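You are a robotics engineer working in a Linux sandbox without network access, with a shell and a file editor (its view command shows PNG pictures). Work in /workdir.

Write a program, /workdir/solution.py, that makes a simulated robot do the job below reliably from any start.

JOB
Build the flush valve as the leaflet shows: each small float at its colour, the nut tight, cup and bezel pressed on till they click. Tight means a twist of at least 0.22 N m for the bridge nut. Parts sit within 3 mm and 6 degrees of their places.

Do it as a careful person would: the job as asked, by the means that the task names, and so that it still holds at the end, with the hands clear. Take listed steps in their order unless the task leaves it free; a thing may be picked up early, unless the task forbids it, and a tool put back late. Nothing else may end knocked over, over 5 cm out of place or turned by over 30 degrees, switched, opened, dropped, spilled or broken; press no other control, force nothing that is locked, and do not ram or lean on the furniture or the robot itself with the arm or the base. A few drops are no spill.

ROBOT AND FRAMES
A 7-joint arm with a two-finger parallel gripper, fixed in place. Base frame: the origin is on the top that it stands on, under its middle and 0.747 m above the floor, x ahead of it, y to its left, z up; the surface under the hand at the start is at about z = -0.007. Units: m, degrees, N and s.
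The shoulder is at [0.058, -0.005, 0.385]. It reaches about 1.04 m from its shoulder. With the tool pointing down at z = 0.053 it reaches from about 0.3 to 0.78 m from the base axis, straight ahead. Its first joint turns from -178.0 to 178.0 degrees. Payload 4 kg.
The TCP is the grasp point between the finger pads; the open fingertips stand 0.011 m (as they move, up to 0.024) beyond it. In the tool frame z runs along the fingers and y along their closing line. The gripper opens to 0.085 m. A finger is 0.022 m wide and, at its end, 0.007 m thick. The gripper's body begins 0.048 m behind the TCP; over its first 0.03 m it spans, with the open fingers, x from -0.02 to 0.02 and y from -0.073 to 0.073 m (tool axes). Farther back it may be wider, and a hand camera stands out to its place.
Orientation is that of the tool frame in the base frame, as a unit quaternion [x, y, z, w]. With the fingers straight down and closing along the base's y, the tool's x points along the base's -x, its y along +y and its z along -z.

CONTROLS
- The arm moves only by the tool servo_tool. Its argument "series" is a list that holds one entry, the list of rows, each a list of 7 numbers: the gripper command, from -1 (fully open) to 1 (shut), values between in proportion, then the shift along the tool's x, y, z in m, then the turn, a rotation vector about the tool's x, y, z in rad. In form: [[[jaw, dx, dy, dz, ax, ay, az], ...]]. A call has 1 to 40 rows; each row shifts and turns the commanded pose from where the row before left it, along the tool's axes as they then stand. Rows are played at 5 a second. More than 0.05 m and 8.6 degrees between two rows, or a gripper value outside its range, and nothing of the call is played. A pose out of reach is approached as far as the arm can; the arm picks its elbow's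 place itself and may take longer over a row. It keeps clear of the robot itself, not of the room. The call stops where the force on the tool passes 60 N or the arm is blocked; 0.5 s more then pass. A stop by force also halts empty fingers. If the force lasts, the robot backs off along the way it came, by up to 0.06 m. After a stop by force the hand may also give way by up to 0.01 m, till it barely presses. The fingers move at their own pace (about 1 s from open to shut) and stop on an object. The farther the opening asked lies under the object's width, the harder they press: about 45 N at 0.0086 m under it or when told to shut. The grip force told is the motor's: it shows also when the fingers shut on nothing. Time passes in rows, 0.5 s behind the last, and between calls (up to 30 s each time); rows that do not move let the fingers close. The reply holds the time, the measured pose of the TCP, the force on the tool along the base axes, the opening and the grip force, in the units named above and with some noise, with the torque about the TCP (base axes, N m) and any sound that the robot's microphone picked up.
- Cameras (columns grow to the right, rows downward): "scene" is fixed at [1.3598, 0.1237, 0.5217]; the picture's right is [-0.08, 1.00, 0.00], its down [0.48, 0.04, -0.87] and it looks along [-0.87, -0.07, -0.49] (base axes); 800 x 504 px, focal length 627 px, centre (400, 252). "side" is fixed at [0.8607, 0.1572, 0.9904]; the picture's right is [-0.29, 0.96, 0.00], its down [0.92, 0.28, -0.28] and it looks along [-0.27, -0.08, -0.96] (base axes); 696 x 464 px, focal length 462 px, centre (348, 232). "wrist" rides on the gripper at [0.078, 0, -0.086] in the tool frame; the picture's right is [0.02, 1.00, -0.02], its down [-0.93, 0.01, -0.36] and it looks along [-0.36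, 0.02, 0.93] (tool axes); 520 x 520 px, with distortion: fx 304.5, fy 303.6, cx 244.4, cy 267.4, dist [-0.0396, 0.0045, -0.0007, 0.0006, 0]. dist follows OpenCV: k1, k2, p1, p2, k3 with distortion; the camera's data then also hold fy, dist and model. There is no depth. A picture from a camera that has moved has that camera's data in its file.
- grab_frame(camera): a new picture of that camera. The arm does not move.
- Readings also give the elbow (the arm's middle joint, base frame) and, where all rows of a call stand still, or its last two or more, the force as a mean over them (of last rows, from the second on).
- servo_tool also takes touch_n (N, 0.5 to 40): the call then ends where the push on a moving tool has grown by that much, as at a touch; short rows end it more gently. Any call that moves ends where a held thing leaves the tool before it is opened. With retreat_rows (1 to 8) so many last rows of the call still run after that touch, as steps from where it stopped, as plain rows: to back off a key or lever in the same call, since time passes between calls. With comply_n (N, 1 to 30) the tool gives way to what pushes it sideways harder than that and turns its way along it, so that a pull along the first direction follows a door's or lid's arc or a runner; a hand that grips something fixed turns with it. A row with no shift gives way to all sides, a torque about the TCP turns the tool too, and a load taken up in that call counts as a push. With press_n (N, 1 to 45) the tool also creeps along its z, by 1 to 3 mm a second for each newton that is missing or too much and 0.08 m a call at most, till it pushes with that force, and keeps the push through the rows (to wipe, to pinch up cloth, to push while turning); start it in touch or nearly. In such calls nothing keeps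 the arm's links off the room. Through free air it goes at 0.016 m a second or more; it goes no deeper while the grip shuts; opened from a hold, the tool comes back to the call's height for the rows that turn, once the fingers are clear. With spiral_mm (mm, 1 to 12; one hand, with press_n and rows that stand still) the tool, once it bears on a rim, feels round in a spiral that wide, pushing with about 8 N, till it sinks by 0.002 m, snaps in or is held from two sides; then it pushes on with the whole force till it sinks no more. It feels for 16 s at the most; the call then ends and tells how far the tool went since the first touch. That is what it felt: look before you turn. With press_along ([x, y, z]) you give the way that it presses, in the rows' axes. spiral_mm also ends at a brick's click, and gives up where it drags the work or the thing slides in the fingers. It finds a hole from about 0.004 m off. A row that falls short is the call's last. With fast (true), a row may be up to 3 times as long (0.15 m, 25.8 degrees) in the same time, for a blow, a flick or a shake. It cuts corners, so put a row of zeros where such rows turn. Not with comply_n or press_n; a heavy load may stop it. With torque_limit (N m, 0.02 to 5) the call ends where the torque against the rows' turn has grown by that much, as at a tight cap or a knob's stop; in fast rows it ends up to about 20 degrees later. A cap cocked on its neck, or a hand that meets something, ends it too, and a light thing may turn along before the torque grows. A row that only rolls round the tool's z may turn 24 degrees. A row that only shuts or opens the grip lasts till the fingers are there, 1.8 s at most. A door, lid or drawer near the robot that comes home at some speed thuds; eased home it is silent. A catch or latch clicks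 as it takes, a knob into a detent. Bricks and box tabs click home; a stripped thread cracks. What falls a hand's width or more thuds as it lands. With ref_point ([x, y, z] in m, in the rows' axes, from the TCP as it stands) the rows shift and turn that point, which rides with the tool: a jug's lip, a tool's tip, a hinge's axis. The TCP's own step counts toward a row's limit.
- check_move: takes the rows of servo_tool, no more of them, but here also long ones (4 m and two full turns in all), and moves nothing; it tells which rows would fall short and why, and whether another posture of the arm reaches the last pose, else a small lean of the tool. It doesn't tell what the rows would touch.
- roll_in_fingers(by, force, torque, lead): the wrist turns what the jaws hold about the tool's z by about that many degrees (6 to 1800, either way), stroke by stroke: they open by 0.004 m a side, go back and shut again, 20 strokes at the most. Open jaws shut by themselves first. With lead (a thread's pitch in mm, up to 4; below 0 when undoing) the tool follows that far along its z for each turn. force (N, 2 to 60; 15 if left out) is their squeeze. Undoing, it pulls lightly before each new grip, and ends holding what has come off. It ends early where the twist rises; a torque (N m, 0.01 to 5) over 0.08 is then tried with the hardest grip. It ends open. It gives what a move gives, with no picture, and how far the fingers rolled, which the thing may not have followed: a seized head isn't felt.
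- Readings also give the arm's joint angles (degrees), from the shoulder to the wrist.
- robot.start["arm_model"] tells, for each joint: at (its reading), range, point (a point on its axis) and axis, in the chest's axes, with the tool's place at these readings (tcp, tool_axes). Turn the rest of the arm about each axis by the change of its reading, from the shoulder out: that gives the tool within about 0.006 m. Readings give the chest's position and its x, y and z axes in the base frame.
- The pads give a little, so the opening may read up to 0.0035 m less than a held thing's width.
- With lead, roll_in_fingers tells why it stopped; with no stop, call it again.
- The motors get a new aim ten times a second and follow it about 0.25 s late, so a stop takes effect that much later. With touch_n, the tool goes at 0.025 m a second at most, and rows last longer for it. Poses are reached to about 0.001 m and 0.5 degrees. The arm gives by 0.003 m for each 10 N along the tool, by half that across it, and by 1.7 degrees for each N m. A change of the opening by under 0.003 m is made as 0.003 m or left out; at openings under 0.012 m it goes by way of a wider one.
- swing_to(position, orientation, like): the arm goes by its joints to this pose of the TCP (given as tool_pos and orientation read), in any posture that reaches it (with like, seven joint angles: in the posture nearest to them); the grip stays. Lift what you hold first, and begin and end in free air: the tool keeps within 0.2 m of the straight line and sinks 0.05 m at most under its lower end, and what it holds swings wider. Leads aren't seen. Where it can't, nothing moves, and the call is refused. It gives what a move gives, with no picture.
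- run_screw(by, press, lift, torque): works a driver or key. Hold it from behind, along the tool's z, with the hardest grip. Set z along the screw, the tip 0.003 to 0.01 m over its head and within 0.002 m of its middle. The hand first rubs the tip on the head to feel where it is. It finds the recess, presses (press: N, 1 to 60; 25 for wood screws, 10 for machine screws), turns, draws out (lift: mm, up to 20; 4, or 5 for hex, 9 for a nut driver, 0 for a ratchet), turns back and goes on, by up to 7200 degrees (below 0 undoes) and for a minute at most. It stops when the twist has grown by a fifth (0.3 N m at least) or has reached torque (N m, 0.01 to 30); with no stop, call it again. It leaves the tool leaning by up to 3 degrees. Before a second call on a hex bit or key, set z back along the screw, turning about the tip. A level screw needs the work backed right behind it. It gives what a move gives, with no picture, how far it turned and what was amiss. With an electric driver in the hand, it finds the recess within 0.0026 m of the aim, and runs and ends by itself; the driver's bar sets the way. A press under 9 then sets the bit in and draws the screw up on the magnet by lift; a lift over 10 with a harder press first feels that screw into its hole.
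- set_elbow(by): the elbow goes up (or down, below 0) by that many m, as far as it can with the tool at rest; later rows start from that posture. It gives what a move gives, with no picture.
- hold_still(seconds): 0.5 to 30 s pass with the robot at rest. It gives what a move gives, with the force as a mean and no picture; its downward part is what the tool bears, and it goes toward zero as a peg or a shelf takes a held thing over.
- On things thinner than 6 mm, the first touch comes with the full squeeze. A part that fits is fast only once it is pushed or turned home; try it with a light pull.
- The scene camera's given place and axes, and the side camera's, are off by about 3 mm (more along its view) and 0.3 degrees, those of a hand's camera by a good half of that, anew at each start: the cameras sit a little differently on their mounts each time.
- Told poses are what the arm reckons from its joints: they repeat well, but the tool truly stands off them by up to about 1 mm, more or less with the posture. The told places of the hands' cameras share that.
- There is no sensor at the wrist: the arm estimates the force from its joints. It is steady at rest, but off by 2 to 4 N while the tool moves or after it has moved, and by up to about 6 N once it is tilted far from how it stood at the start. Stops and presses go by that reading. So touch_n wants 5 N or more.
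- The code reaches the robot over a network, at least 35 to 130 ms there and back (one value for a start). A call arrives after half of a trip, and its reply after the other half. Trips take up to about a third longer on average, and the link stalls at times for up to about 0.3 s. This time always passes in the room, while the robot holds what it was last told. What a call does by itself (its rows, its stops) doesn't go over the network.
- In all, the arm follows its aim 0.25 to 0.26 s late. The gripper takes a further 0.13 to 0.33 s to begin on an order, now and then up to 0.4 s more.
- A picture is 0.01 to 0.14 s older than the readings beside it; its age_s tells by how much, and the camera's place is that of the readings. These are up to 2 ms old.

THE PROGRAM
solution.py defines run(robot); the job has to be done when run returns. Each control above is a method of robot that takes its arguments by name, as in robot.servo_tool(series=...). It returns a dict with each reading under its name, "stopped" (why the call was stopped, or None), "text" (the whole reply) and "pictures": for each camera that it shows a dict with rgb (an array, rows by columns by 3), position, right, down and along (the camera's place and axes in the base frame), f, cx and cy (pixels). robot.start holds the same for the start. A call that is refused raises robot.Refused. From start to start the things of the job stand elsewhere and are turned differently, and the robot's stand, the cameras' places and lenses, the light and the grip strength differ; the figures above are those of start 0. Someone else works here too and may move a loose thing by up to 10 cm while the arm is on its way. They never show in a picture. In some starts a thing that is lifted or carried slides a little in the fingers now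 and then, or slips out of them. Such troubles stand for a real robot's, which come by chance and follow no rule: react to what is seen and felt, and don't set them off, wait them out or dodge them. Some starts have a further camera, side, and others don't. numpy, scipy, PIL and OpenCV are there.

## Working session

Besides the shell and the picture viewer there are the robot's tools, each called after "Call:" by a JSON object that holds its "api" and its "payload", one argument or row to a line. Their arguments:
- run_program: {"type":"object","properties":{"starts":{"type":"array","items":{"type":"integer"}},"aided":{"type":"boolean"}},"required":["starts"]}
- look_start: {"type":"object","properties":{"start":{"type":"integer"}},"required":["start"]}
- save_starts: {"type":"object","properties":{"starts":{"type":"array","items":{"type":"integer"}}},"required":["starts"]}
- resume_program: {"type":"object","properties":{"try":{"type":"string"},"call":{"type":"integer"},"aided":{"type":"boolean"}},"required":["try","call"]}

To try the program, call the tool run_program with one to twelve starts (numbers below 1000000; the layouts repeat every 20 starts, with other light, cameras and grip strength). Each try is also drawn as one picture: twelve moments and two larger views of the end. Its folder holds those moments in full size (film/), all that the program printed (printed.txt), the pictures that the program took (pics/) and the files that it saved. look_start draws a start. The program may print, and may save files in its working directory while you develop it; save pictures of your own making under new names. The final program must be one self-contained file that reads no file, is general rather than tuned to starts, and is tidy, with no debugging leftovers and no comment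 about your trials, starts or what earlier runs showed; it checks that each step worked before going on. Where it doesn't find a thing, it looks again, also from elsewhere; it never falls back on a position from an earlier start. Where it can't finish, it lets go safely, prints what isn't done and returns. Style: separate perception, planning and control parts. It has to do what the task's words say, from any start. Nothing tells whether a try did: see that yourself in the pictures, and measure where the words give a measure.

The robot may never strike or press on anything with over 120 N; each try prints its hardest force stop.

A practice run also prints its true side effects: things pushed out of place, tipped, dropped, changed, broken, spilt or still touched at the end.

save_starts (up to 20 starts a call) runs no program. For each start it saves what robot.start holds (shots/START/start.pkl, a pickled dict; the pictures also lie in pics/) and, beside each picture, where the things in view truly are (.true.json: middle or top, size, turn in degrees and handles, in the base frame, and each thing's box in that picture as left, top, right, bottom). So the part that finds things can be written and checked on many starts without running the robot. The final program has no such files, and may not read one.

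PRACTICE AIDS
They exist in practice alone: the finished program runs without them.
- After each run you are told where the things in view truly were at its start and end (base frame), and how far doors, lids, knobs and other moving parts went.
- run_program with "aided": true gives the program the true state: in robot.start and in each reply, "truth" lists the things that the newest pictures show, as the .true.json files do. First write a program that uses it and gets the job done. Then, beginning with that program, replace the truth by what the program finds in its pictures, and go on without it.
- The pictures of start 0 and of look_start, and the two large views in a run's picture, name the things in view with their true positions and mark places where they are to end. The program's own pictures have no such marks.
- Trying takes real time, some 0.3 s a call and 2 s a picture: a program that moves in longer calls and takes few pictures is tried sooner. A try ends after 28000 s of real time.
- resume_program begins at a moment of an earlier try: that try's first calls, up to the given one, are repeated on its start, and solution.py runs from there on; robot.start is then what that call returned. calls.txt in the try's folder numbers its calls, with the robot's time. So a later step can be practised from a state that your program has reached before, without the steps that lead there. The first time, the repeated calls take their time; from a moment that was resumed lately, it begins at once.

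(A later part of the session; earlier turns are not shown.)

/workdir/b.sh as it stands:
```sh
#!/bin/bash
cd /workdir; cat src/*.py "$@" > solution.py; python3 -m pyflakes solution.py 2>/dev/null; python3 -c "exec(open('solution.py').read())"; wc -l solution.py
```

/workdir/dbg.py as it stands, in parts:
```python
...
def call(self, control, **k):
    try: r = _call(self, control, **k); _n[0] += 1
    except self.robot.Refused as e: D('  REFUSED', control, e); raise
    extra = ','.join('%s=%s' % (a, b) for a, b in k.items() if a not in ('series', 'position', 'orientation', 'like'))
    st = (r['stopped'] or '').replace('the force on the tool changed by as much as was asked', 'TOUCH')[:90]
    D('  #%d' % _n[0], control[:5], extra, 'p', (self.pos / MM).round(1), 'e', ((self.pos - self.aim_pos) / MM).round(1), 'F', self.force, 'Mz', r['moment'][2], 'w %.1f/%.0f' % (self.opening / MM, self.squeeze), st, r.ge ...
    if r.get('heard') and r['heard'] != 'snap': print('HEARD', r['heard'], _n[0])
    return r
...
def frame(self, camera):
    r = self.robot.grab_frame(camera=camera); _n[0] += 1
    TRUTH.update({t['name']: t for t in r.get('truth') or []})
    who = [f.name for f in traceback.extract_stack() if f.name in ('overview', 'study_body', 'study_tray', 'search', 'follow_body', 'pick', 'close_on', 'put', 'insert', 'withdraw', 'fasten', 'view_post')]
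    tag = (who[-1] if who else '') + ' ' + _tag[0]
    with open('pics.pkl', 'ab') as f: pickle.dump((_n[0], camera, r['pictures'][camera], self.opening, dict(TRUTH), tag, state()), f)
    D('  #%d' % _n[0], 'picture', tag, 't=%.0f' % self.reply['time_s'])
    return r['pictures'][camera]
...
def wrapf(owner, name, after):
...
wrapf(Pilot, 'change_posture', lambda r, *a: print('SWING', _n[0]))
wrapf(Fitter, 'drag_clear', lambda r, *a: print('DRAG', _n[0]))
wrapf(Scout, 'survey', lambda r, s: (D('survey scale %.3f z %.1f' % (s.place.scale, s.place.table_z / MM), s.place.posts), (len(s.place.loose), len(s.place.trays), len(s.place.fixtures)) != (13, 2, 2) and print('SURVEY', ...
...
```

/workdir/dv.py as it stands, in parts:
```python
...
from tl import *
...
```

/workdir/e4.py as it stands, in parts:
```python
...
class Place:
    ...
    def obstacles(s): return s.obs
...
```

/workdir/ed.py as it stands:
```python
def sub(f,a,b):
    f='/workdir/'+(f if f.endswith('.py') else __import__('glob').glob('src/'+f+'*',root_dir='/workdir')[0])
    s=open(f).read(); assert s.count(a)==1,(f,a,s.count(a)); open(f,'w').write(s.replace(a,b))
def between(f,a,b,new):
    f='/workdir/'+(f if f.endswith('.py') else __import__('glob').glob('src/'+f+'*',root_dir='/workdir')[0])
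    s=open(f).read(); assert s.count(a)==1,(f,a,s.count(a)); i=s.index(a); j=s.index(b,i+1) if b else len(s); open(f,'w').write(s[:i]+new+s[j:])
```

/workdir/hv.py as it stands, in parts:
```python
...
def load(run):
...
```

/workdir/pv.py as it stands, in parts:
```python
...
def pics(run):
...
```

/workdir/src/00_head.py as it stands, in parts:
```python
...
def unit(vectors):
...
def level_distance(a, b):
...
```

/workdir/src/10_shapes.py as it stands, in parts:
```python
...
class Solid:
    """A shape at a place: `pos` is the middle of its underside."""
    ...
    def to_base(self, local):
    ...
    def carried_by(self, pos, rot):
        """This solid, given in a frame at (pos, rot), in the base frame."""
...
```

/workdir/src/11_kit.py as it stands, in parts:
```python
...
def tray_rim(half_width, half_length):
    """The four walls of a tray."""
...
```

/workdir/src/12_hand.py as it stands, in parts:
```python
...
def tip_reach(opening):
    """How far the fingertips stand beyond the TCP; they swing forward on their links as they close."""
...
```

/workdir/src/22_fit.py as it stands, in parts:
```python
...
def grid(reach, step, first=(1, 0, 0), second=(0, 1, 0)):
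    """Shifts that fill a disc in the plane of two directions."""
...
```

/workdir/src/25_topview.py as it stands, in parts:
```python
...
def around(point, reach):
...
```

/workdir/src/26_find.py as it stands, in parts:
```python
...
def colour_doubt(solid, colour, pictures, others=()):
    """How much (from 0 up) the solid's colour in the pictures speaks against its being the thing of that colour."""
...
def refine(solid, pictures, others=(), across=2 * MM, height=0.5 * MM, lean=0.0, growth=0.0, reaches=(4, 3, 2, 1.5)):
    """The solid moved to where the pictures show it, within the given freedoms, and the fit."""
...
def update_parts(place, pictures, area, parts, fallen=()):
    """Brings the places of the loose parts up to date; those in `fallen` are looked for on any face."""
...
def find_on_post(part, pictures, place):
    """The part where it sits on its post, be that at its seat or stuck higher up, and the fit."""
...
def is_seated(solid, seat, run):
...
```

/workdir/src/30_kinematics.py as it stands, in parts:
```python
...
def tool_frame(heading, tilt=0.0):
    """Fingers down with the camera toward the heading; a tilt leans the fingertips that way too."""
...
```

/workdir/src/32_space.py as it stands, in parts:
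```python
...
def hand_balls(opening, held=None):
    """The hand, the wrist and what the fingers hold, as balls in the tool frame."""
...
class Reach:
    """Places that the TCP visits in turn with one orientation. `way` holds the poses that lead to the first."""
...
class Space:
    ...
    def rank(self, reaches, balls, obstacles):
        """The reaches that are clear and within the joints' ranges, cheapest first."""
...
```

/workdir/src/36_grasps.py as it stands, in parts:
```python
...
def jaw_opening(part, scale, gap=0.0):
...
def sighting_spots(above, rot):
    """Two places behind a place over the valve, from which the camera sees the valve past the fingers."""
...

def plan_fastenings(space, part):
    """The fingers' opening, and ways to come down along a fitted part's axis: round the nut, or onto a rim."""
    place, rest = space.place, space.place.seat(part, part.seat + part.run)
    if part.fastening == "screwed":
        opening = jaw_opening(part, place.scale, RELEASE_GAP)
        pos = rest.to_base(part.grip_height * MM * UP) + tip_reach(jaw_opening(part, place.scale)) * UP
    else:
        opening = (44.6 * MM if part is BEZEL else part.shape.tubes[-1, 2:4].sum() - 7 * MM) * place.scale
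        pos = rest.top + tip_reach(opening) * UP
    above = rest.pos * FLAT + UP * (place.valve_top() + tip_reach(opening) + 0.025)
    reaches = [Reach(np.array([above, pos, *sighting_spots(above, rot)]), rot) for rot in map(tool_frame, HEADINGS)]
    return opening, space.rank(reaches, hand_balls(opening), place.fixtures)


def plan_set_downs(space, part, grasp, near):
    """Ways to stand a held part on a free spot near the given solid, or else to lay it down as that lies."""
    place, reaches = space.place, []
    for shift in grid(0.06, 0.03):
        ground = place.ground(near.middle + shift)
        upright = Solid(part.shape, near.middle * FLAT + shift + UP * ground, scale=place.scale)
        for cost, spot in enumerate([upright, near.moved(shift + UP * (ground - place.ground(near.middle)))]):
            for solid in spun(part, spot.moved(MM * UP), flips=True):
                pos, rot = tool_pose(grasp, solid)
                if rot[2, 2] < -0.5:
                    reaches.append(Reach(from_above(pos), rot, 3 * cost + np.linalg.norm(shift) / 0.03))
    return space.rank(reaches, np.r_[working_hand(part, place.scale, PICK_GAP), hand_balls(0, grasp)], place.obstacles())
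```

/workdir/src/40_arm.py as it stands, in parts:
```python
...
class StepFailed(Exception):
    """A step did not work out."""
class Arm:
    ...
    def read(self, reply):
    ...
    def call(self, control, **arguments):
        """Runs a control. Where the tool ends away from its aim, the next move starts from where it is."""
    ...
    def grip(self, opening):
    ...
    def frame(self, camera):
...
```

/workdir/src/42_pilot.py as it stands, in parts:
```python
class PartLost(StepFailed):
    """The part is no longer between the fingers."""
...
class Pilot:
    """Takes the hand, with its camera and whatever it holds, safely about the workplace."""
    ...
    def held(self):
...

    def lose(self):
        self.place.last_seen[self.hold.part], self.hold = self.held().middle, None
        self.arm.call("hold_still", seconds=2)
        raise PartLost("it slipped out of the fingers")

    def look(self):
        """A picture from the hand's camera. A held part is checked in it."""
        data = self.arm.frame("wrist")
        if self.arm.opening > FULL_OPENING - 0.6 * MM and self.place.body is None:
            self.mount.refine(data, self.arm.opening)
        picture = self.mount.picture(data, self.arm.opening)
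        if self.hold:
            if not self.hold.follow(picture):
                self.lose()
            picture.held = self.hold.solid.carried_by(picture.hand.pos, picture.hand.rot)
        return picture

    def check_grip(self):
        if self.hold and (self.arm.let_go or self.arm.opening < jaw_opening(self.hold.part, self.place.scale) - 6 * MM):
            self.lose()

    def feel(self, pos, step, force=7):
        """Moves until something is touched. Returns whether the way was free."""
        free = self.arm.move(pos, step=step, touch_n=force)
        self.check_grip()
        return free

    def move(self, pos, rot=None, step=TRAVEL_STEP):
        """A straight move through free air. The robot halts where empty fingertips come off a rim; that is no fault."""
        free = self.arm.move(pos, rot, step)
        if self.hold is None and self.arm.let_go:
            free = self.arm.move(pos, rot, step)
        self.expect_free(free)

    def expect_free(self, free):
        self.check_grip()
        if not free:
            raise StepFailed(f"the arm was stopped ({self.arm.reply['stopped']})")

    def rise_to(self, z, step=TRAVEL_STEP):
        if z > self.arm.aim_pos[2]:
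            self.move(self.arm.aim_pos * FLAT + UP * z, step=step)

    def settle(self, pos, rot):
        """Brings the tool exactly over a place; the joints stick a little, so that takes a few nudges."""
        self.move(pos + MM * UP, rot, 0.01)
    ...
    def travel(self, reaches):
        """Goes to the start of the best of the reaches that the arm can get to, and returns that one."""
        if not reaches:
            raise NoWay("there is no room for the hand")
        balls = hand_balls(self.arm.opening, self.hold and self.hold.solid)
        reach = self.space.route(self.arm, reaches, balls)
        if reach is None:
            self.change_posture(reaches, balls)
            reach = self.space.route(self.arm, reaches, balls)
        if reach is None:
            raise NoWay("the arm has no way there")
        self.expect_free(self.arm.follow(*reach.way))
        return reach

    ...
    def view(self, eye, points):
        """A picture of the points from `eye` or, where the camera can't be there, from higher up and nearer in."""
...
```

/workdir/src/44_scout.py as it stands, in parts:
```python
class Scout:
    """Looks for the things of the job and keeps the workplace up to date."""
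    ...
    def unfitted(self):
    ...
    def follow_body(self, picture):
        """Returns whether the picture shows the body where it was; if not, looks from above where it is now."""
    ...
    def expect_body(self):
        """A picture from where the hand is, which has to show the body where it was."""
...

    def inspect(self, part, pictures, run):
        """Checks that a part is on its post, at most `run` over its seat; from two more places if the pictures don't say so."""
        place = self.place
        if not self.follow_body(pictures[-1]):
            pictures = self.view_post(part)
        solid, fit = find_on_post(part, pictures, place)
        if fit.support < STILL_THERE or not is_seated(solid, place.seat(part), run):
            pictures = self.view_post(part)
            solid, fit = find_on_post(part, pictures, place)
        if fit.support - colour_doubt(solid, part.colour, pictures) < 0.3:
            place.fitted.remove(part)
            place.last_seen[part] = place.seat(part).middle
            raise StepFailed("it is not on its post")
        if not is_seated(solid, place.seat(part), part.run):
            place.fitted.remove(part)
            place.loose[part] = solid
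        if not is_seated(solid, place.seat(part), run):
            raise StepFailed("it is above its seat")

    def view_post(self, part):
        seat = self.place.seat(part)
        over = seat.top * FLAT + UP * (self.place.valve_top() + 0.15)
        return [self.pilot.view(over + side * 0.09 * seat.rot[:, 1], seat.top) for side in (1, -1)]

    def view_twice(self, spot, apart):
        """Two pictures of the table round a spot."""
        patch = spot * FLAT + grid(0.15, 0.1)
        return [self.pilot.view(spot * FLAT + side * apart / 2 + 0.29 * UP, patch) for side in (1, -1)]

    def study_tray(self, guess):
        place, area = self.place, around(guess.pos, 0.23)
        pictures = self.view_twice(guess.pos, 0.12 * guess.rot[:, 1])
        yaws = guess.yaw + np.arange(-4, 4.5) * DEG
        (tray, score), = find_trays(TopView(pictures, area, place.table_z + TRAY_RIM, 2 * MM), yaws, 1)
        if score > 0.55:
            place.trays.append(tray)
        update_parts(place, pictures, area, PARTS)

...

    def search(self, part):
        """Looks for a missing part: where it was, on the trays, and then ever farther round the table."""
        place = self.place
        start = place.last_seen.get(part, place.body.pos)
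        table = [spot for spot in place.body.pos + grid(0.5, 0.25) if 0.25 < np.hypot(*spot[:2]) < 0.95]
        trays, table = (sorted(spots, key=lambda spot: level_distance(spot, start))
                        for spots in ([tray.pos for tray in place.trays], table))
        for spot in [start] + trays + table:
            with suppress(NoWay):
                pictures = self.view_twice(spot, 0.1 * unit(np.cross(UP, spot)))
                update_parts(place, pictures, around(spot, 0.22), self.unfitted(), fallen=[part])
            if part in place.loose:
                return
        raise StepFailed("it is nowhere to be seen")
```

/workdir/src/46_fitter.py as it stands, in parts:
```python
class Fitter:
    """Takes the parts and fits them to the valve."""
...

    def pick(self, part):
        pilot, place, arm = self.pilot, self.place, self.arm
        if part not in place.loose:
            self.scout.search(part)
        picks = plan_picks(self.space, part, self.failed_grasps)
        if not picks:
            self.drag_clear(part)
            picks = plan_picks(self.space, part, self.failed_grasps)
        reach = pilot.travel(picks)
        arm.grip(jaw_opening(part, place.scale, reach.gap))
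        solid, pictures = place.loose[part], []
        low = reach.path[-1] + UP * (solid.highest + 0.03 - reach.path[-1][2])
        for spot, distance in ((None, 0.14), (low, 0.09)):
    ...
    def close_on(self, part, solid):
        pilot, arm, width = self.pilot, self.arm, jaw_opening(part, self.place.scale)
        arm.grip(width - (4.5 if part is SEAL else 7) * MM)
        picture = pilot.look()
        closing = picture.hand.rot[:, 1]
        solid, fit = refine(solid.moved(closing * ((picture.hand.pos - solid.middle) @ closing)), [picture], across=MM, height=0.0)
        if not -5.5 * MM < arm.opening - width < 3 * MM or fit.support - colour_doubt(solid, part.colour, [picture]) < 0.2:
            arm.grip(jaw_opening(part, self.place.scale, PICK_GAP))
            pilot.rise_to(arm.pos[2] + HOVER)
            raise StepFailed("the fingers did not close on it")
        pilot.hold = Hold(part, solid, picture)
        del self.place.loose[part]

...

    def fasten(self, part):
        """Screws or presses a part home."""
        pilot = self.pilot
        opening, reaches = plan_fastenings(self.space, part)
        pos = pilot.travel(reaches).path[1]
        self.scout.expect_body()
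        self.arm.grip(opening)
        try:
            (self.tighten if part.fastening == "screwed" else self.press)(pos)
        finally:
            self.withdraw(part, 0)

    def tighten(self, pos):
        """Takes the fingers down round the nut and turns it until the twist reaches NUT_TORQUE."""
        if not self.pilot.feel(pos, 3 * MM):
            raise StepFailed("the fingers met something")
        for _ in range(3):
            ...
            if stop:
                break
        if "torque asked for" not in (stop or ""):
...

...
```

Call:
{"api": "resume_program", "payload": {
  "try": "016_start8",
  "call": 31
}}

```text
start 8: the program ran to its end; ended at 102 s after 20 calls; force stops 0; side effects: none; picture: runs/017_start8/film.png
truly, at the start (base frame, m): flush valve body middle [0.488, -0.003, 0.075], turned -145.0 degrees; valve seal middle [0.76, -0.152, 0.001], turned 124.0 degrees; valve piston middle [0.718, -0.06, 0.007], turned -127.0 degrees; main float middle [0.262, 0.259, 0.014], turned 61.0 degrees; long float stop middle [0.406, 0.306, 0.017], turned 40.0 degrees; half flush float middle [0.554, -0.195, 0.008], turned -9.0 degrees; short float stop middle [0.64, -0.098, 0.004], turned 3.0 degrees; full flush float middle [0.621, -0.245, 0.008], turned 136.0 degrees; valve bridge middle [0.293, 0.154, -0.001], turned -34.0 degrees; ring button middle [0.404, 0.261, 0.007], turned -1.0 degrees; centre button middle [0.639, -0.15, 0.011], turned -151.0 degrees; bridge nut middle [0.359, 0.2, 0.001], turned 114.0 degrees; button cup middle [0.66, -0.195, 0.009], turned 4.0 degrees; button bezel middle [0.351, 0.321, 0.002], turned -44.0 degrees; flush valve leaflet middle [0.32, -0.251, 0.123], turned 138.0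 degrees; float tray middle [0.658, -0.16, -0.004], turned 124.0 degrees
truly, at the end (base frame, m): flush valve body middle [0.565, 0.03, 0.075], turned -145.0 degrees; valve seal middle [0.765, -0.155, 0.001], turned 121.0 degrees; valve piston middle [0.718, -0.06, 0.007], turned -127.0 degrees; main float middle [0.262, 0.259, 0.014], turned 61.0 degrees; long float stop middle [0.406, 0.306, 0.017], turned 40.0 degrees; half flush float middle [0.554, -0.195, 0.008], turned -9.0 degrees; short float stop middle [0.64, -0.098, 0.004], turned 3.0 degrees; full flush float middle [0.621, -0.245, 0.008], turned 136.0 degrees; valve bridge middle [0.293, 0.154, -0.001], turned -34.0 degrees; ring button middle [0.404, 0.261, 0.007], turned -1.0 degrees; centre button middle [0.639, -0.15, 0.011], turned -151.0 degrees; bridge nut middle [0.359, 0.2, 0.001], turned 114.0 degrees; button cup middle [0.66, -0.195, 0.009], turned 4.0 degrees; button bezel middle [0.351, 0.321, 0.002], turned -44.0 degrees; float tray middle [0.658, -0.16, -0.004], turned 124.0 degrees; yellow t-shirt middle [0.705, -0.441, 0.022], its own corners (two of the hem, then the upper outer ends) [[0.647, -0.387, -0.009], [0.703, -0.433, -0.009], [0.669, -0.545, -0.009], [0.722, -0.348, -0.009]], the middle of its top edge [0.747, -0.517, -0.005], 20% lying open
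31 [0.7526, -0.1513, 0.1031] 0.0319 2.4 [-0.9, 0.0, -1.4] 
31 [0.7541, -0.1515, 0.0302] 0.0319 3.2 [-0.4, -0.9, 3.9] 
66 [0.754, -0.1515, 0.0302] 0.0661 0.1 [1.5, -1.4, -0.8] 
66 [0.7537, -0.1513, 0.0144] 0.0661 0.7 [0.6, -0.2, 3.7] 
66 [0.7533, -0.1514, 0.0162] 0.0661 0.1 [1.6, 0.2, -1.1] 
54 [0.7535, -0.1517, 0.0166] 0.0548 3.1 [1.0, -0.7, -0.8] 
51 [0.7534, -0.1517, 0.0167] 0.0548 16.8 [1.3, -0.4, -1.0] 
48 [0.7534, -0.1518, 0.0167] 0.0548 27.7 [1.1, -0.3, -1.0] 
48 [0.753, -0.1513, 0.0399] 0.0476 0.1 [0.5, -0.9, -2.7] stopped in row 4: the held thing left the tool; the commande
45 [0.7531, -0.1513, 0.0402] 0.0444 0.1 [0.5, -1.0, -2.9]
```

View /workdir/runs/017_start8/s.png

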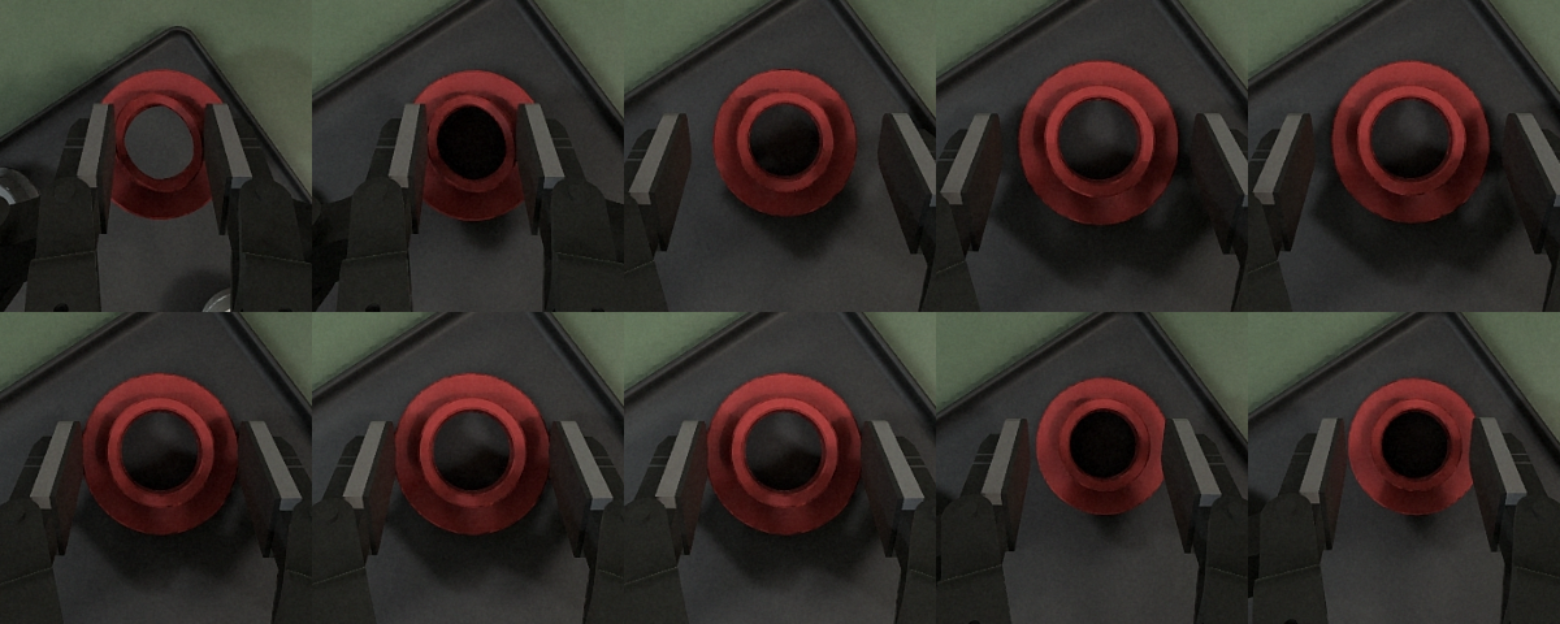

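```bash
cd /workdir && grep -h bodyinview runs/014*/log.txt runs/016_start[368]/log.txt | awk '{print $2"/"$4"/"$6}' | sort | tr '\n' ' '; echo; grep -E "#4[3-5] " runs/016_start7/log.txt | cut -c1-200; grep -A2 "#314 " runs/016_start7/log.txt | cut -c1-200; python3 - <<'E'
import hv
from hv import *
R=load('014_start4'); print([(k,R[k][4]['valve piston']['centre'],R[k][4]['valve piston']['tilt']) for k in R if 50<k<72])
E
python3 pv.py 016_start7 2 0.7 312 314
```

```text
0.11/0.61/156 0.11/0.66/184 0.12/0.82/184 
  #43 servo  p [407.9 306.6 188.7] e [ 0.1  0.1 -0.9] F [ 1.2  1.3 -0.9] Mz 0.08 w 28.4/1  
  #44 servo touch_n=6 p [407.3 306.8 183.9] e [-0.5  0.3 -1.2] F [ 1.4  2.2 -0.2] Mz 0.19 w 28.4/2  
  #45 servo touch_n=7 p [408.  306.3 135.7] e [0. 0. 0.] F [2.7 1.1 0.8] Mz 0.06 w 28.4/0 stopped in row 18: the held thing left the tool; the commanded pose is now the measured on 
  #314 picture search valve seal t=935
parts seen 1 known 13 missing [] [('valve seal', 'TRUE d[548.9 183.3   8.3] tilt 0')]
FAILED there is no room for the hand
[(52, [0.726, 0.013, 0.015], 0), (54, [0.726, 0.013, 0.015], 0), (58, [0.726, 0.013, 0.015], 0), (63, [0.721, 0.013, 0.015], 0), (65, [0.721, 0.013, 0.015], 0), (68, [0.721, 0.013, 0.015], 0), (70, [0.721, 0.013, 0.015], 0)]
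```

View /workdir/v/a.png

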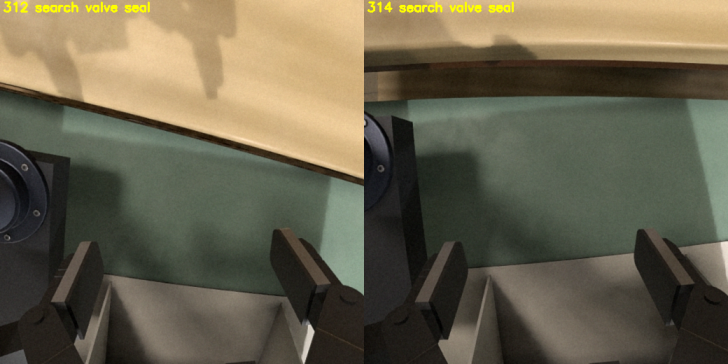

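```bash
cd /workdir && python3 - <<'E'
from ed import *
sub('46','(4.5 if part is SEAL else 7)','(3 if part is SEAL else 7)')
between('42','    def lose(self)','    def rise_to','''    def look(self):
        """A picture from the hand's camera. A held part is checked in it."""
        data = self.arm.frame("wrist")
        if self.arm.opening > FULL_OPENING - 0.6 * MM and self.place.body is None:
            self.mount.refine(data, self.arm.opening)
        picture = self.mount.picture(data, self.arm.opening)
        if self.hold:
            if self.grip_is_empty() or not self.hold.follow(picture):
                self.place.last_seen[self.hold.part], self.hold = self.held().middle, None
                self.arm.call("hold_still", seconds=2)
                raise PartLost("it slipped out of the fingers")
            picture.held = self.hold.solid.carried_by(picture.hand.pos, picture.hand.rot)
        return picture

    def grip_is_empty(self):
        return self.arm.opening < jaw_opening(self.hold.part, self.place.scale) - 6 * MM

    def carry_out(self, motion):
        """Runs a motion and returns whether the way was free.

        The robot halts when the load on its fingers fades. That may be a lost part, but also the soft seal
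        giving way or the fingertips coming off a rim, so the motion goes on if nothing is missing.
        """
        for _ in range(4):
            free, halted = motion(), self.arm.let_go
            if self.hold and (halted or self.grip_is_empty()):
                self.look()
            if not halted:
                break
        return free

    def expect_free(self, motion):
        if not self.carry_out(motion):
            raise StepFailed(f"the arm was stopped ({self.arm.reply['stopped']})")

    def feel(self, pos, step, force=7):
        """Moves until something is touched. Returns whether the way was free."""
        return self.carry_out(lambda: self.arm.move(pos, step=step, touch_n=force))

    def move(self, pos, rot=None, step=TRAVEL_STEP):
        self.expect_free(lambda: self.arm.move(pos, rot, step))

    def follow(self, way):
        spots, rots = way

        def onward():
            away = np.linalg.norm(spots - self.arm.aim_pos, axis=1) + 0.1 * np.linalg.norm(rots - self.arm.aim_rot, axis=(1, 2))
            first = away.argmin() if self.arm.let_go else 0
            return self.arm.follow(spots[first:], rots[first:])

        self.expect_free(onward)

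''')
s=open('src/42_pilot.py').read().replace('self.expect_free(self.arm.follow(*reach.way))','self.follow(reach.way)'); open('src/42_pilot.py','w').write(s)
between('44','    def inspect','    def view_post','''    def inspect(self, part, pictures):
        """The part as it sits on its post, or None. If the pictures leave a doubt, two more are taken."""
        place = self.place
        if not pictures or not self.follow_body(pictures[-1]):
            pictures = self.view_post(part)
        solid, fit = find_on_post(part, pictures, place)
        if fit.support < STILL_THERE or not is_seated(solid, place.seat(part), part.run):
            pictures = pictures + self.view_post(part)
            solid, fit = find_on_post(part, pictures, place)
        return solid if fit.support - colour_doubt(solid, part.colour, pictures) > 0.35 else None

''')
between('44','    def view_twice','    def study_tray','''    def view_twice(self, spot, apart, height=0.29):
        """Two pictures of the table round a spot."""
        patch = spot * FLAT + grid(0.15, 0.1)
        return [self.pilot.view(spot * FLAT + side * apart / 2 + height * UP, patch) for side in (1, -1)]

''')
between('44','    def search',None,'''    def search(self, part):
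        """Looks for a missing part: where it was, on the trays and round the valve, then from higher up."""
        place = self.place
        start = place.last_seen.get(part, place.body.pos)
        trays = [tray.pos for tray in place.trays]
        spots = sorted([start, place.body.pos] + trays, key=lambda spot: level_distance(spot, start))
        for height, spot in product((0.29, 0.45), spots + [(tray + place.body.pos) / 2 for tray in trays]):
            with suppress(NoWay):
                pictures = self.view_twice(spot, 0.1 * unit(np.cross(UP, spot)), height)
                update_parts(place, pictures, around(spot, 0.75 * height), self.unfitted(), fallen=[part])
            if part in place.loose:
                return
        raise StepFailed("it is nowhere to be seen")
''')
E
sed -n 1,32p src/46_fitter.py; sed -n '/def put/,/def aim/p' src/46_fitter.py
```

```text
class Fitter:
    """Takes the parts and fits them to the valve."""

    ATTEMPTS = 10
    NUT_TORQUE = 0.3
    # Where a part is tried next (mm off its aim) each time that it meets an edge instead of going on.
    PROBES = [(0, 0, 0)] * 3 + [(radius * np.cos(angle), radius * np.sin(angle), 0)
                                for radius in (0.6, 1.2) for angle in np.array([0, 180, 60, 240, 120, 300]) * DEG]

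    def __init__(self, pilot, scout):
        self.pilot, self.scout, self.arm, self.place, self.space = pilot, scout, pilot.arm, pilot.place, pilot.space
        self.taken_from, self.failed_grasps = None, []

    def fit(self, part):
        """Fits one part. After a mishap it goes on from whatever state that left the part in."""
        self.failed_grasps, self.arm.clicked = [], False
        for attempt in range(1, self.ATTEMPTS + 1):
            try:
                if part not in self.place.fitted:
                    if self.pilot.hold is None:
                        self.pick(part)
                    self.put(part)
                if part.fastening != "loose":
                    self.fasten(part)
                return
            except StepFailed as failure:
                if attempt == self.ATTEMPTS:
                    raise
                print(f"{part.name}: {failure}; trying again")

    def put(self, part):
        pilot, place, arm = self.pilot, self.place, self.arm
        placings = plan_placings(self.space, part, pilot.hold.solid)
        if not placings:
            self.set_down()
            raise StepFailed("it sat badly in the fingers")
        reach, pictures = pilot.travel(placings), []
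        for spot in reach.path[:2]:
            pilot.move(spot)
            pictures.append(self.scout.expect_body())
        with suppress(PartLost):
            if not self.insert(part, pictures, reach.grasp.carried_by(reach.path[-1], reach.rot).pos[2]):
                pilot.rise_to(reach.path[0][2])
                self.set_down()
                raise StepFailed("it would not go on")
        pilot.hold = None
        place.fitted.append(part)
        arm.grip(jaw_opening(part, place.scale, RELEASE_GAP))
        self.withdraw(part, part.run)

    def withdraw(self, part, run):
        """Takes the empty hand up off the valve and looks at how the part sits."""
        pilot, pictures = self.pilot, []
        pilot.rise_to(self.place.valve_top() + 0.05, 0.015)
        self.arm.grip(FULL_OPENING)
        for spot in sighting_spots(self.arm.aim_pos, self.arm.aim_rot):
            pilot.move(spot)
            pictures.append(pilot.look())
        self.scout.inspect(part, pictures, run)

    def aim(self, part, pictures):
```

```bash
cd /workdir && python3 - <<'E'
from ed import *
between('46','''                if part not in self.place.fitted:
''','''            except StepFailed as failure''','''                solid = self.scout.inspect(part, []) if part in self.place.fitted else self.bring(part)
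                if not is_seated(solid, self.place.seat(part), part.run):
                    self.push_down(part, solid)
                if part.fastening != "loose":
                    self.fasten(part)
                return
''')
sub('46','''    def pick(self, part):
        pilot, place, arm = self.pilot, self.place, self.arm
        if part not in place.loose:
            self.scout.search(part)
''','''    def bring(self, part):
        """Takes the part to its post, and returns it as it sits there."""
        if self.pilot.hold is None:
            if part not in self.place.loose and not self.scout.search(part):
                self.place.fitted.append(part)
                return self.scout.inspect(part, [])
            self.pick(part)
        self.put(part)
        return self.withdraw(part)

    def pick(self, part):
        pilot, place, arm = self.pilot, self.place, self.arm
''')
sub('46','''        self.withdraw(part, part.run)

    def withdraw(self, part, run):
        """Takes the empty hand up off the valve and looks at how the part sits."""''','''
    def withdraw(self, part):
        """Takes the empty hand up off the valve, and returns the part as it sits there."""''')
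sub('46','''        self.scout.inspect(part, pictures, run)
''','''        return self.scout.inspect(part, pictures)
''')
between('46','    def fasten','    def tighten','''    def approach(self, opening, reaches):
        """Brings the empty hand over the valve, and returns the place that it is to go down to."""
        reach = self.pilot.travel(reaches)
        self.scout.expect_body()
        self.arm.grip(opening)
        return reach.path[-1]

    def push_down(self, part, solid):
        """Frees a part that has caught on its post, so that it slides home."""
        pos = self.approach(*plan_pushes(self.space, part, solid))
        self.pilot.feel(pos - 15 * MM * UP, 2 * MM, 8)
        if not is_seated(self.withdraw(part), self.place.seat(part), part.run):
            raise StepFailed("it is stuck on its post")

    def fasten(self, part):
        """Screws or presses a part home."""
        pos = self.approach(*plan_fastenings(self.space, part))
        try:
            (self.tighten if part.fastening == "screwed" else self.press)(pos)
        finally:
            solid = self.withdraw(part)
        if not is_seated(solid, self.place.seat(part), 0):
            raise StepFailed("it is still above its seat")

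''')
sub('44','''        return solid if fit.support - colour_doubt(solid, part.colour, pictures) > 0.35 else None
''','''        seen = fit.support - colour_doubt(solid, part.colour, pictures) > 0.35
        if seen and solid.pos[2] < place.seat(part, part.entry - 3).pos[2]:
            return solid
        place.fitted.remove(part)
        place.last_seen[part] = solid.middle
        if seen:
            place.loose[part] = solid
        raise StepFailed("it is not on its post")
''')
sub('44','on its post, or None. If','on its post. If')
between('36','def plan_fastenings','def plan_set_downs','''def fingertip_gap(part, scale):
    """The opening that sets both fingertips on a fitted part's top, clear of whatever stands out of it."""
    gaps = {CUP: 38.2, RING_BUTTON: 23, CENTRE_BUTTON: 2, BEZEL: 44.6}
    return gaps.get(part, 31 if part.post == "tube" else 10) * MM * scale


def plan_pushes(space, part, solid):
    """The fingers' opening, and ways to come down on a part that has caught on its post."""
    place, reaches, opening = space.place, [], fingertip_gap(part, space.place.scale)
    for heading, tilt in product(HEADINGS, np.array([0, 20, 38]) * DEG):
        rot = tool_frame(heading, tilt)
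        tip = rot @ (-PAD_HALF_WIDTH * np.sign(tilt), 0, tip_reach(opening))
        pos = place.seat(part).pos * FLAT + UP * solid.highest - tip
        reaches.append(Reach(np.linspace(pos * FLAT + UP * (place.valve_top() + 0.05), pos, 6), rot, 3 * tilt))
    return opening, space.rank(reaches, hand_balls(opening), place.obstacles(part, 0.0))


def plan_fastenings(space, part):
    """The fingers' opening, and ways to come down along a fitted part's axis: round the nut, or onto a rim."""
    place, rest = space.place, space.place.seat(part, part.seat + part.run)
    if part.fastening == "screwed":
        opening = jaw_opening(part, place.scale, RELEASE_GAP)
        pos = rest.to_base(part.grip_height * MM * UP) + tip_reach(jaw_opening(part, place.scale)) * UP
    else:
        opening = fingertip_gap(part, place.scale)
        pos = rest.top + tip_reach(opening) * UP
    above = rest.pos * FLAT + UP * (place.valve_top() + 0.05)
    reaches = [Reach(np.array([above, *sighting_spots(above, rot), pos]), rot) for rot in map(tool_frame, HEADINGS)]
    return opening, space.rank(reaches, hand_balls(opening), place.fixtures)


''')
sub('dbg.py',"'withdraw', 'fasten',","'withdraw', 'approach',")
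sub('dbg.py',"wrapf(Fitter, 'drag_clear'","wrapf(Fitter, 'push_down', lambda r, *a: print('PUSH', _n[0]))\nwrapf(Fitter, 'drag_clear'")
sub('dbg.py',"    if r.get('heard') and","    if self.let_go and _pl[0].hold: print('LETGO', _tag[0], _n[0])\n    if r.get('heard') and")
E
cat > rs.py <<'E'
# rs.py RUN N [nparts] [extra code file]: builds a resuming solution.py from the state at the first picture at/after call N
import sys,base64,zlib,pickle,os
from pv import pics
run,n=sys.argv[1],int(sys.argv[2]); R=pics(run); st=R[min([k for k in R if k>=n] or [max(R)])][6]
start=pickle.load(open(f'runs/{run}/start.pkl','rb')); base={k:start[k] for k in ('arm_model','chest position','chest axes')}
open('/tmp/res.py','w').write(f'''
import base64
_st, _base = pickle.loads(base64.b64decode({base64.b64encode(pickle.dumps((st,base)))!r}))
NAME = {{p.name: p for p in PARTS}}
def before(f): pass
def after(f): pass
def run(robot):
    r = robot.hold_still(seconds=0.5); robot.start.update(r); robot.start.update(_base); robot.start['pictures'] = robot.grab_frame(camera='wrist')['pictures']
    pilot = Pilot(robot); scout = Scout(pilot); fitter = Fitter(pilot, scout); pl, st = pilot.place, _st
    pilot.arm.jaw = float(np.clip(1 - 2 * (pilot.arm.opening - 0.007 * (pilot.arm.squeeze > 10)) / FULL_OPENING, -1, 1))
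    pl.table_z, pl.scale, pl.posts = st['table_z'], st['scale'], st['posts']; pilot.mount.eye, pilot.mount.axes = st['mount']
    pl.body = Solid(BODY, *st['body']); pl.loose = {{NAME[k]: Solid(NAME[k].shape, *v) for k, v in st['loose'].items()}}; pl.fitted = [NAME[k] for k in st['fitted']]
    pl.trays = [Solid(tray_rim(*h), p, r) for h, p, r in st['trays']]; pl.fixtures += [Obstacle(Solid(LEAFLET, *s), 0.02) for s in st['leaflet']]
    todo = [p for p in PARTS if p not in pl.fitted][:{sys.argv[3]}]
    todo = before(fitter) or todo
    for p in todo: fitter.fit(p); print('fitted', p.name, _n[0])
    after(fitter)
'''+(open(sys.argv[4]).read() if len(sys.argv)>4 else ''))
os.system('./b.sh dbg.py /tmp/res.py')
E
cat > /tmp/x.py <<'E'
def before(f): return [SEAL]
E
python3 rs.py 016_start7 53 1 /tmp/x.py
```

```text
2038 solution.py
```

Call:
{"api": "resume_program", "payload": {
  "try": "016_start7",
  "call": 53,
  "aided": true
}}

```text
start 7: the program ran to its end; ended at 230 s after 42 calls; force stops 0; side effects: none; picture: runs/018_start7/film.png
truly, at the start (base frame, m): flush valve body middle [0.41, 0.316, 0.072], turned -116.0 degrees; valve seal middle [0.518, -0.009, 0.003], turned 84.0 degrees; valve piston middle [0.453, -0.002, 0.009], turned 104.0 degrees; main float middle [0.512, 0.116, 0.015], turned 36.0 degrees; long float stop middle [0.547, 0.526, 0.018], turned 164.0 degrees; half flush float middle [0.36, 0.028, 0.01], turned 132.0 degrees; short float stop middle [0.437, 0.124, 0.006], turned 113.0 degrees; full flush float middle [0.371, 0.12, 0.01], turned -8.0 degrees; valve bridge middle [0.368, 0.611, 0.001], turned -112.0 degrees; ring button middle [0.471, 0.523, 0.009], turned -145.0 degrees; centre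 button middle [0.405, 0.075, 0.013], turned 52.0 degrees; bridge nut middle [0.412, 0.516, 0.003], turned -106.0 degrees; button cup middle [0.453, 0.618, 0.011], turned 16.0 degrees; button bezel middle [0.54, 0.601, 0.004], turned -91.0 degrees; flush valve leaflet middle [0.175, 0.385, 0.125], turned 92.0 degrees; button tray middle [0.468, 0.581, -0.002], turned 70.0 degrees
truly, at the end (base frame, m): flush valve body middle [0.41, 0.316, 0.072], turned -116.0 degrees; valve seal middle [0.411, 0.316, 0.029], turned 178.0 degrees; valve piston middle [0.453, -0.002, 0.009], turned 104.0 degrees; main float middle [0.512, 0.116, 0.015], turned 36.0 degrees; long float stop middle [0.547, 0.526, 0.018], turned 164.0 degrees; half flush float middle [0.36, 0.028, 0.01], turned 132.0 degrees; short float stop middle [0.437, 0.124, 0.006], turned 113.0 degrees; full flush float middle [0.371, 0.12, 0.01], turned -8.0 degrees; valve bridge middle [0.368, 0.611, 0.001], turned -112.0 degrees; ring button middle [0.471, 0.523, 0.009], turned -145.0 degrees; centre button middle [0.405, 0.075, 0.013], turned 52.0 degrees; bridge nut middle [0.412, 0.516, 0.003], turned -106.0 degrees; button cup middle [0.453, 0.618, 0.011], turned 16.0 degrees; button bezel middle [0.54, 0.601, 0.004], turned -91.0 degrees; float tray middle [0.438, 0.053, -0.002], turned 84.0 degrees; flush valve leaflet middle [0.175, 0.385, 0.125], turned 92.0 degrees
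truly, parts that move: welcome box left front ear turns from 90 (shut) to 0 (open) degrees: -0 at the start, -0 to -0 on the way, -0 at the end
valve seal: it is stuck on its post #22; trying again
PUSH 40
fitted valve seal 40
```

```bash
cd /workdir && ls && wc -l src/* && cat src/44_scout.py
```

```text
b.sh
c1.py
c2.py
c3.py
c4.py
c5.py
c6.py
cache
d1.py
d2.py
d3.py
d4.py
d5.py
data.py
dbg.py
dv.py
e1.py
e2.py
e3.py
e4.py
e5.py
e6.py
ed.py
h0.py
h1.py
h2.py
hl.py
hv.py
lg.sh
log.txt
mont.py
new
p1.py
p2.py
pics
pv.py
rs.py
runs
shots
sm.sh
solution.py
src
start0
tl.py
truthplace.py
v
xlib.py
z1.py
   57 src/00_head.py
  163 src/10_shapes.py
   75 src/11_kit.py
   36 src/12_hand.py
   59 src/14_place.py
   80 src/20_camera.py
  101 src/22_fit.py
   44 src/24_mount.py
   60 src/25_topview.py
  207 src/26_find.py
   45 src/28_hold.py
   95 src/30_kinematics.py
  146 src/32_space.py
   17 src/34_views.py
  188 src/36_grasps.py
   75 src/40_arm.py
  134 src/42_pilot.py
  135 src/44_scout.py
  244 src/46_fitter.py
 1961 total


class Scout:
    """Looks for the things of the job and keeps the workplace up to date."""

    def __init__(self, pilot):
        self.pilot, self.place = pilot, pilot.place

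    def unfitted(self):
        held = self.pilot.hold and self.pilot.hold.part
        return [part for part in PARTS if part not in self.place.fitted and part is not held]

    def survey(self):
        """Finds the body, the leaflet, the trays and the parts."""
        pilot, place = self.pilot, self.place
        pilot.rise_to(pilot.CLEAR_HEIGHT)
        side = 1 if pilot.arm.pos[1] > 0 else -1
        pictures = [self.overview(side * angle) for angle in (36 * DEG, 0, -36 * DEG)]
        body = find_body(pictures, place, REACH_AREA)
        for angle in (-side * 70 * DEG, side * 70 * DEG):
            if body is None or abs(angle - bearing(body.pos)) < 58 * DEG:
                pictures.append(self.overview(angle))
        for chosen in (pictures, *([picture] for picture in reversed(pictures))):
            body = body or find_body(chosen, place, REACH_AREA)
        if body is None:
            raise StepFailed("the valve body is nowhere to be seen")
        place.measure_by(body)
        leaflet = find_leaflet(pictures + [Picture(pilot.arm.frame("scene"))], place.table_z)
        if leaflet is not None:
            place.fixtures.append(Obstacle(leaflet, 0.02))
        self.study_body()
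        for tray, score in find_trays(TopView(pictures, REACH_AREA, place.table_z + TRAY_RIM, 6 * MM), half_turn(4), 5):
            taken = any(level_distance(tray.pos, other.pos) < 0.2 for other in place.trays)
            if score > 0.45 and not taken and len(place.loose) < len(PARTS):
                self.study_tray(tray)

    def overview(self, angle):
        outward = np.array([np.cos(angle), np.sin(angle), 0])
        return self.pilot.view(0.48 * outward + 0.57 * UP, 0.58 * outward)

    def study_body(self):
        """Measures the body from both of its long sides and reads its colour marks."""
        place = self.place
        outline = np.array([(x, y, z) for x in (-0.08, 0.08) for y, z in ((-0.06, 0), (0.06, 0), (0, 0.17))])
        for along, aside, height in ((0, 0.12, 0.33), (0, 0.13, 0.32), (0.04, 0.15, 0.3), (-0.04, 0.16, 0.3)):
            pictures, before = [], place.body
            for side in (1, -1):
                pictures.append(self.pilot.view(place.body.to_base((along, side * aside, height)), place.body.to_base(outline)))
                self.follow_body(pictures[-1])
            if level_distance(before.pos, place.body.pos) > 8 * MM:
                continue
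            body, fit = refine(place.body, pictures, across=3 * MM, height=3 * MM, growth=0.02, reaches=WIDE_REACHES)
            redder = max((read_marks(body, picture) for picture in pictures), key=abs)
            if fit.support > 0.55 and abs(redder) > 0.1:
                place.measure_by(body)
                place.posts.update(orange=np.sign(redder) * ROD_OFFSET, green=-np.sign(redder) * ROD_OFFSET)
                return
        raise StepFailed("the colour marks on the valve body can't be made out")

    def follow_body(self, picture):
        """Returns whether the picture shows the body where it was; if not, looks from above where it is now."""
        place, before = self.place, self.place.body
        body, fit = measure_body(place, [picture])
        if fit.support > BODY_SHOWN and level_distance(body.pos, before.pos) < 3 * MM:
            return True
        for offset in ((0, 0, 0.42), (-0.1, 0.1, 0.45), (-0.1, -0.1, 0.55)):
            body = find_body([self.pilot.view(before.pos + offset, before.pos)], place, around(before.pos, 0.3))
            if body is not None:
                place.move_body(body)
                return False
        raise StepFailed("the valve body is no longer to be seen")

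    def expect_body(self):
        """A picture from where the hand is, which has to show the body where it was."""
        picture = self.pilot.look()
        if not self.follow_body(picture):
            raise StepFailed("the valve is no longer where it was")
        return picture

    def inspect(self, part, pictures):
        """The part as it sits on its post. If the pictures leave a doubt, two more are taken."""
        place = self.place
        if not pictures or not self.follow_body(pictures[-1]):
            pictures = self.view_post(part)
        solid, fit = find_on_post(part, pictures, place)
        if fit.support < STILL_THERE or not is_seated(solid, place.seat(part), part.run):
            pictures = pictures + self.view_post(part)
            solid, fit = find_on_post(part, pictures, place)
        seen = fit.support - colour_doubt(solid, part.colour, pictures) > 0.35
        if seen and solid.pos[2] < place.seat(part, part.entry - 3).pos[2]:
            return solid
        place.fitted.remove(part)
        place.last_seen[part] = solid.middle
        if seen:
            place.loose[part] = solid
        raise StepFailed("it is not on its post")

    def view_post(self, part):
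        seat = self.place.seat(part)
        over = seat.top * FLAT + UP * (self.place.valve_top() + 0.15)
        return [self.pilot.view(over + side * 0.09 * seat.rot[:, 1], seat.top) for side in (1, -1)]

    def view_twice(self, spot, apart, height=0.29):
        """Two pictures of the table round a spot."""
        patch = spot * FLAT + grid(0.15, 0.1)
        return [self.pilot.view(spot * FLAT + side * apart / 2 + height * UP, patch) for side in (1, -1)]

    def study_tray(self, guess):
        place, area = self.place, around(guess.pos, 0.23)
        pictures = self.view_twice(guess.pos, 0.12 * guess.rot[:, 1])
        yaws = guess.yaw + np.arange(-4, 4.5) * DEG
        (tray, score), = find_trays(TopView(pictures, area, place.table_z + TRAY_RIM, 2 * MM), yaws, 1)
        if score > 0.55:
            place.trays.append(tray)
        update_parts(place, pictures, area, PARTS)

    def look_round(self, spot, reach):
        """A picture from where the hand is, in which the parts round a spot are checked."""
        picture = self.pilot.look()
        update_parts(self.place, [picture], around(spot, reach), self.unfitted())
        return picture

    def search(self, part):
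        """Looks for a missing part: where it was, on the trays and round the valve, then from higher up."""
        place = self.place
        start = place.last_seen.get(part, place.body.pos)
        trays = [tray.pos for tray in place.trays]
        spots = sorted([start, place.body.pos] + trays, key=lambda spot: level_distance(spot, start))
        for height, spot in product((0.29, 0.45), spots + [(tray + place.body.pos) / 2 for tray in trays]):
            with suppress(NoWay):
                pictures = self.view_twice(spot, 0.1 * unit(np.cross(UP, spot)), height)
                update_parts(place, pictures, around(spot, 0.75 * height), self.unfitted(), fallen=[part])
            if part in place.loose:
                return
        raise StepFailed("it is nowhere to be seen")
```

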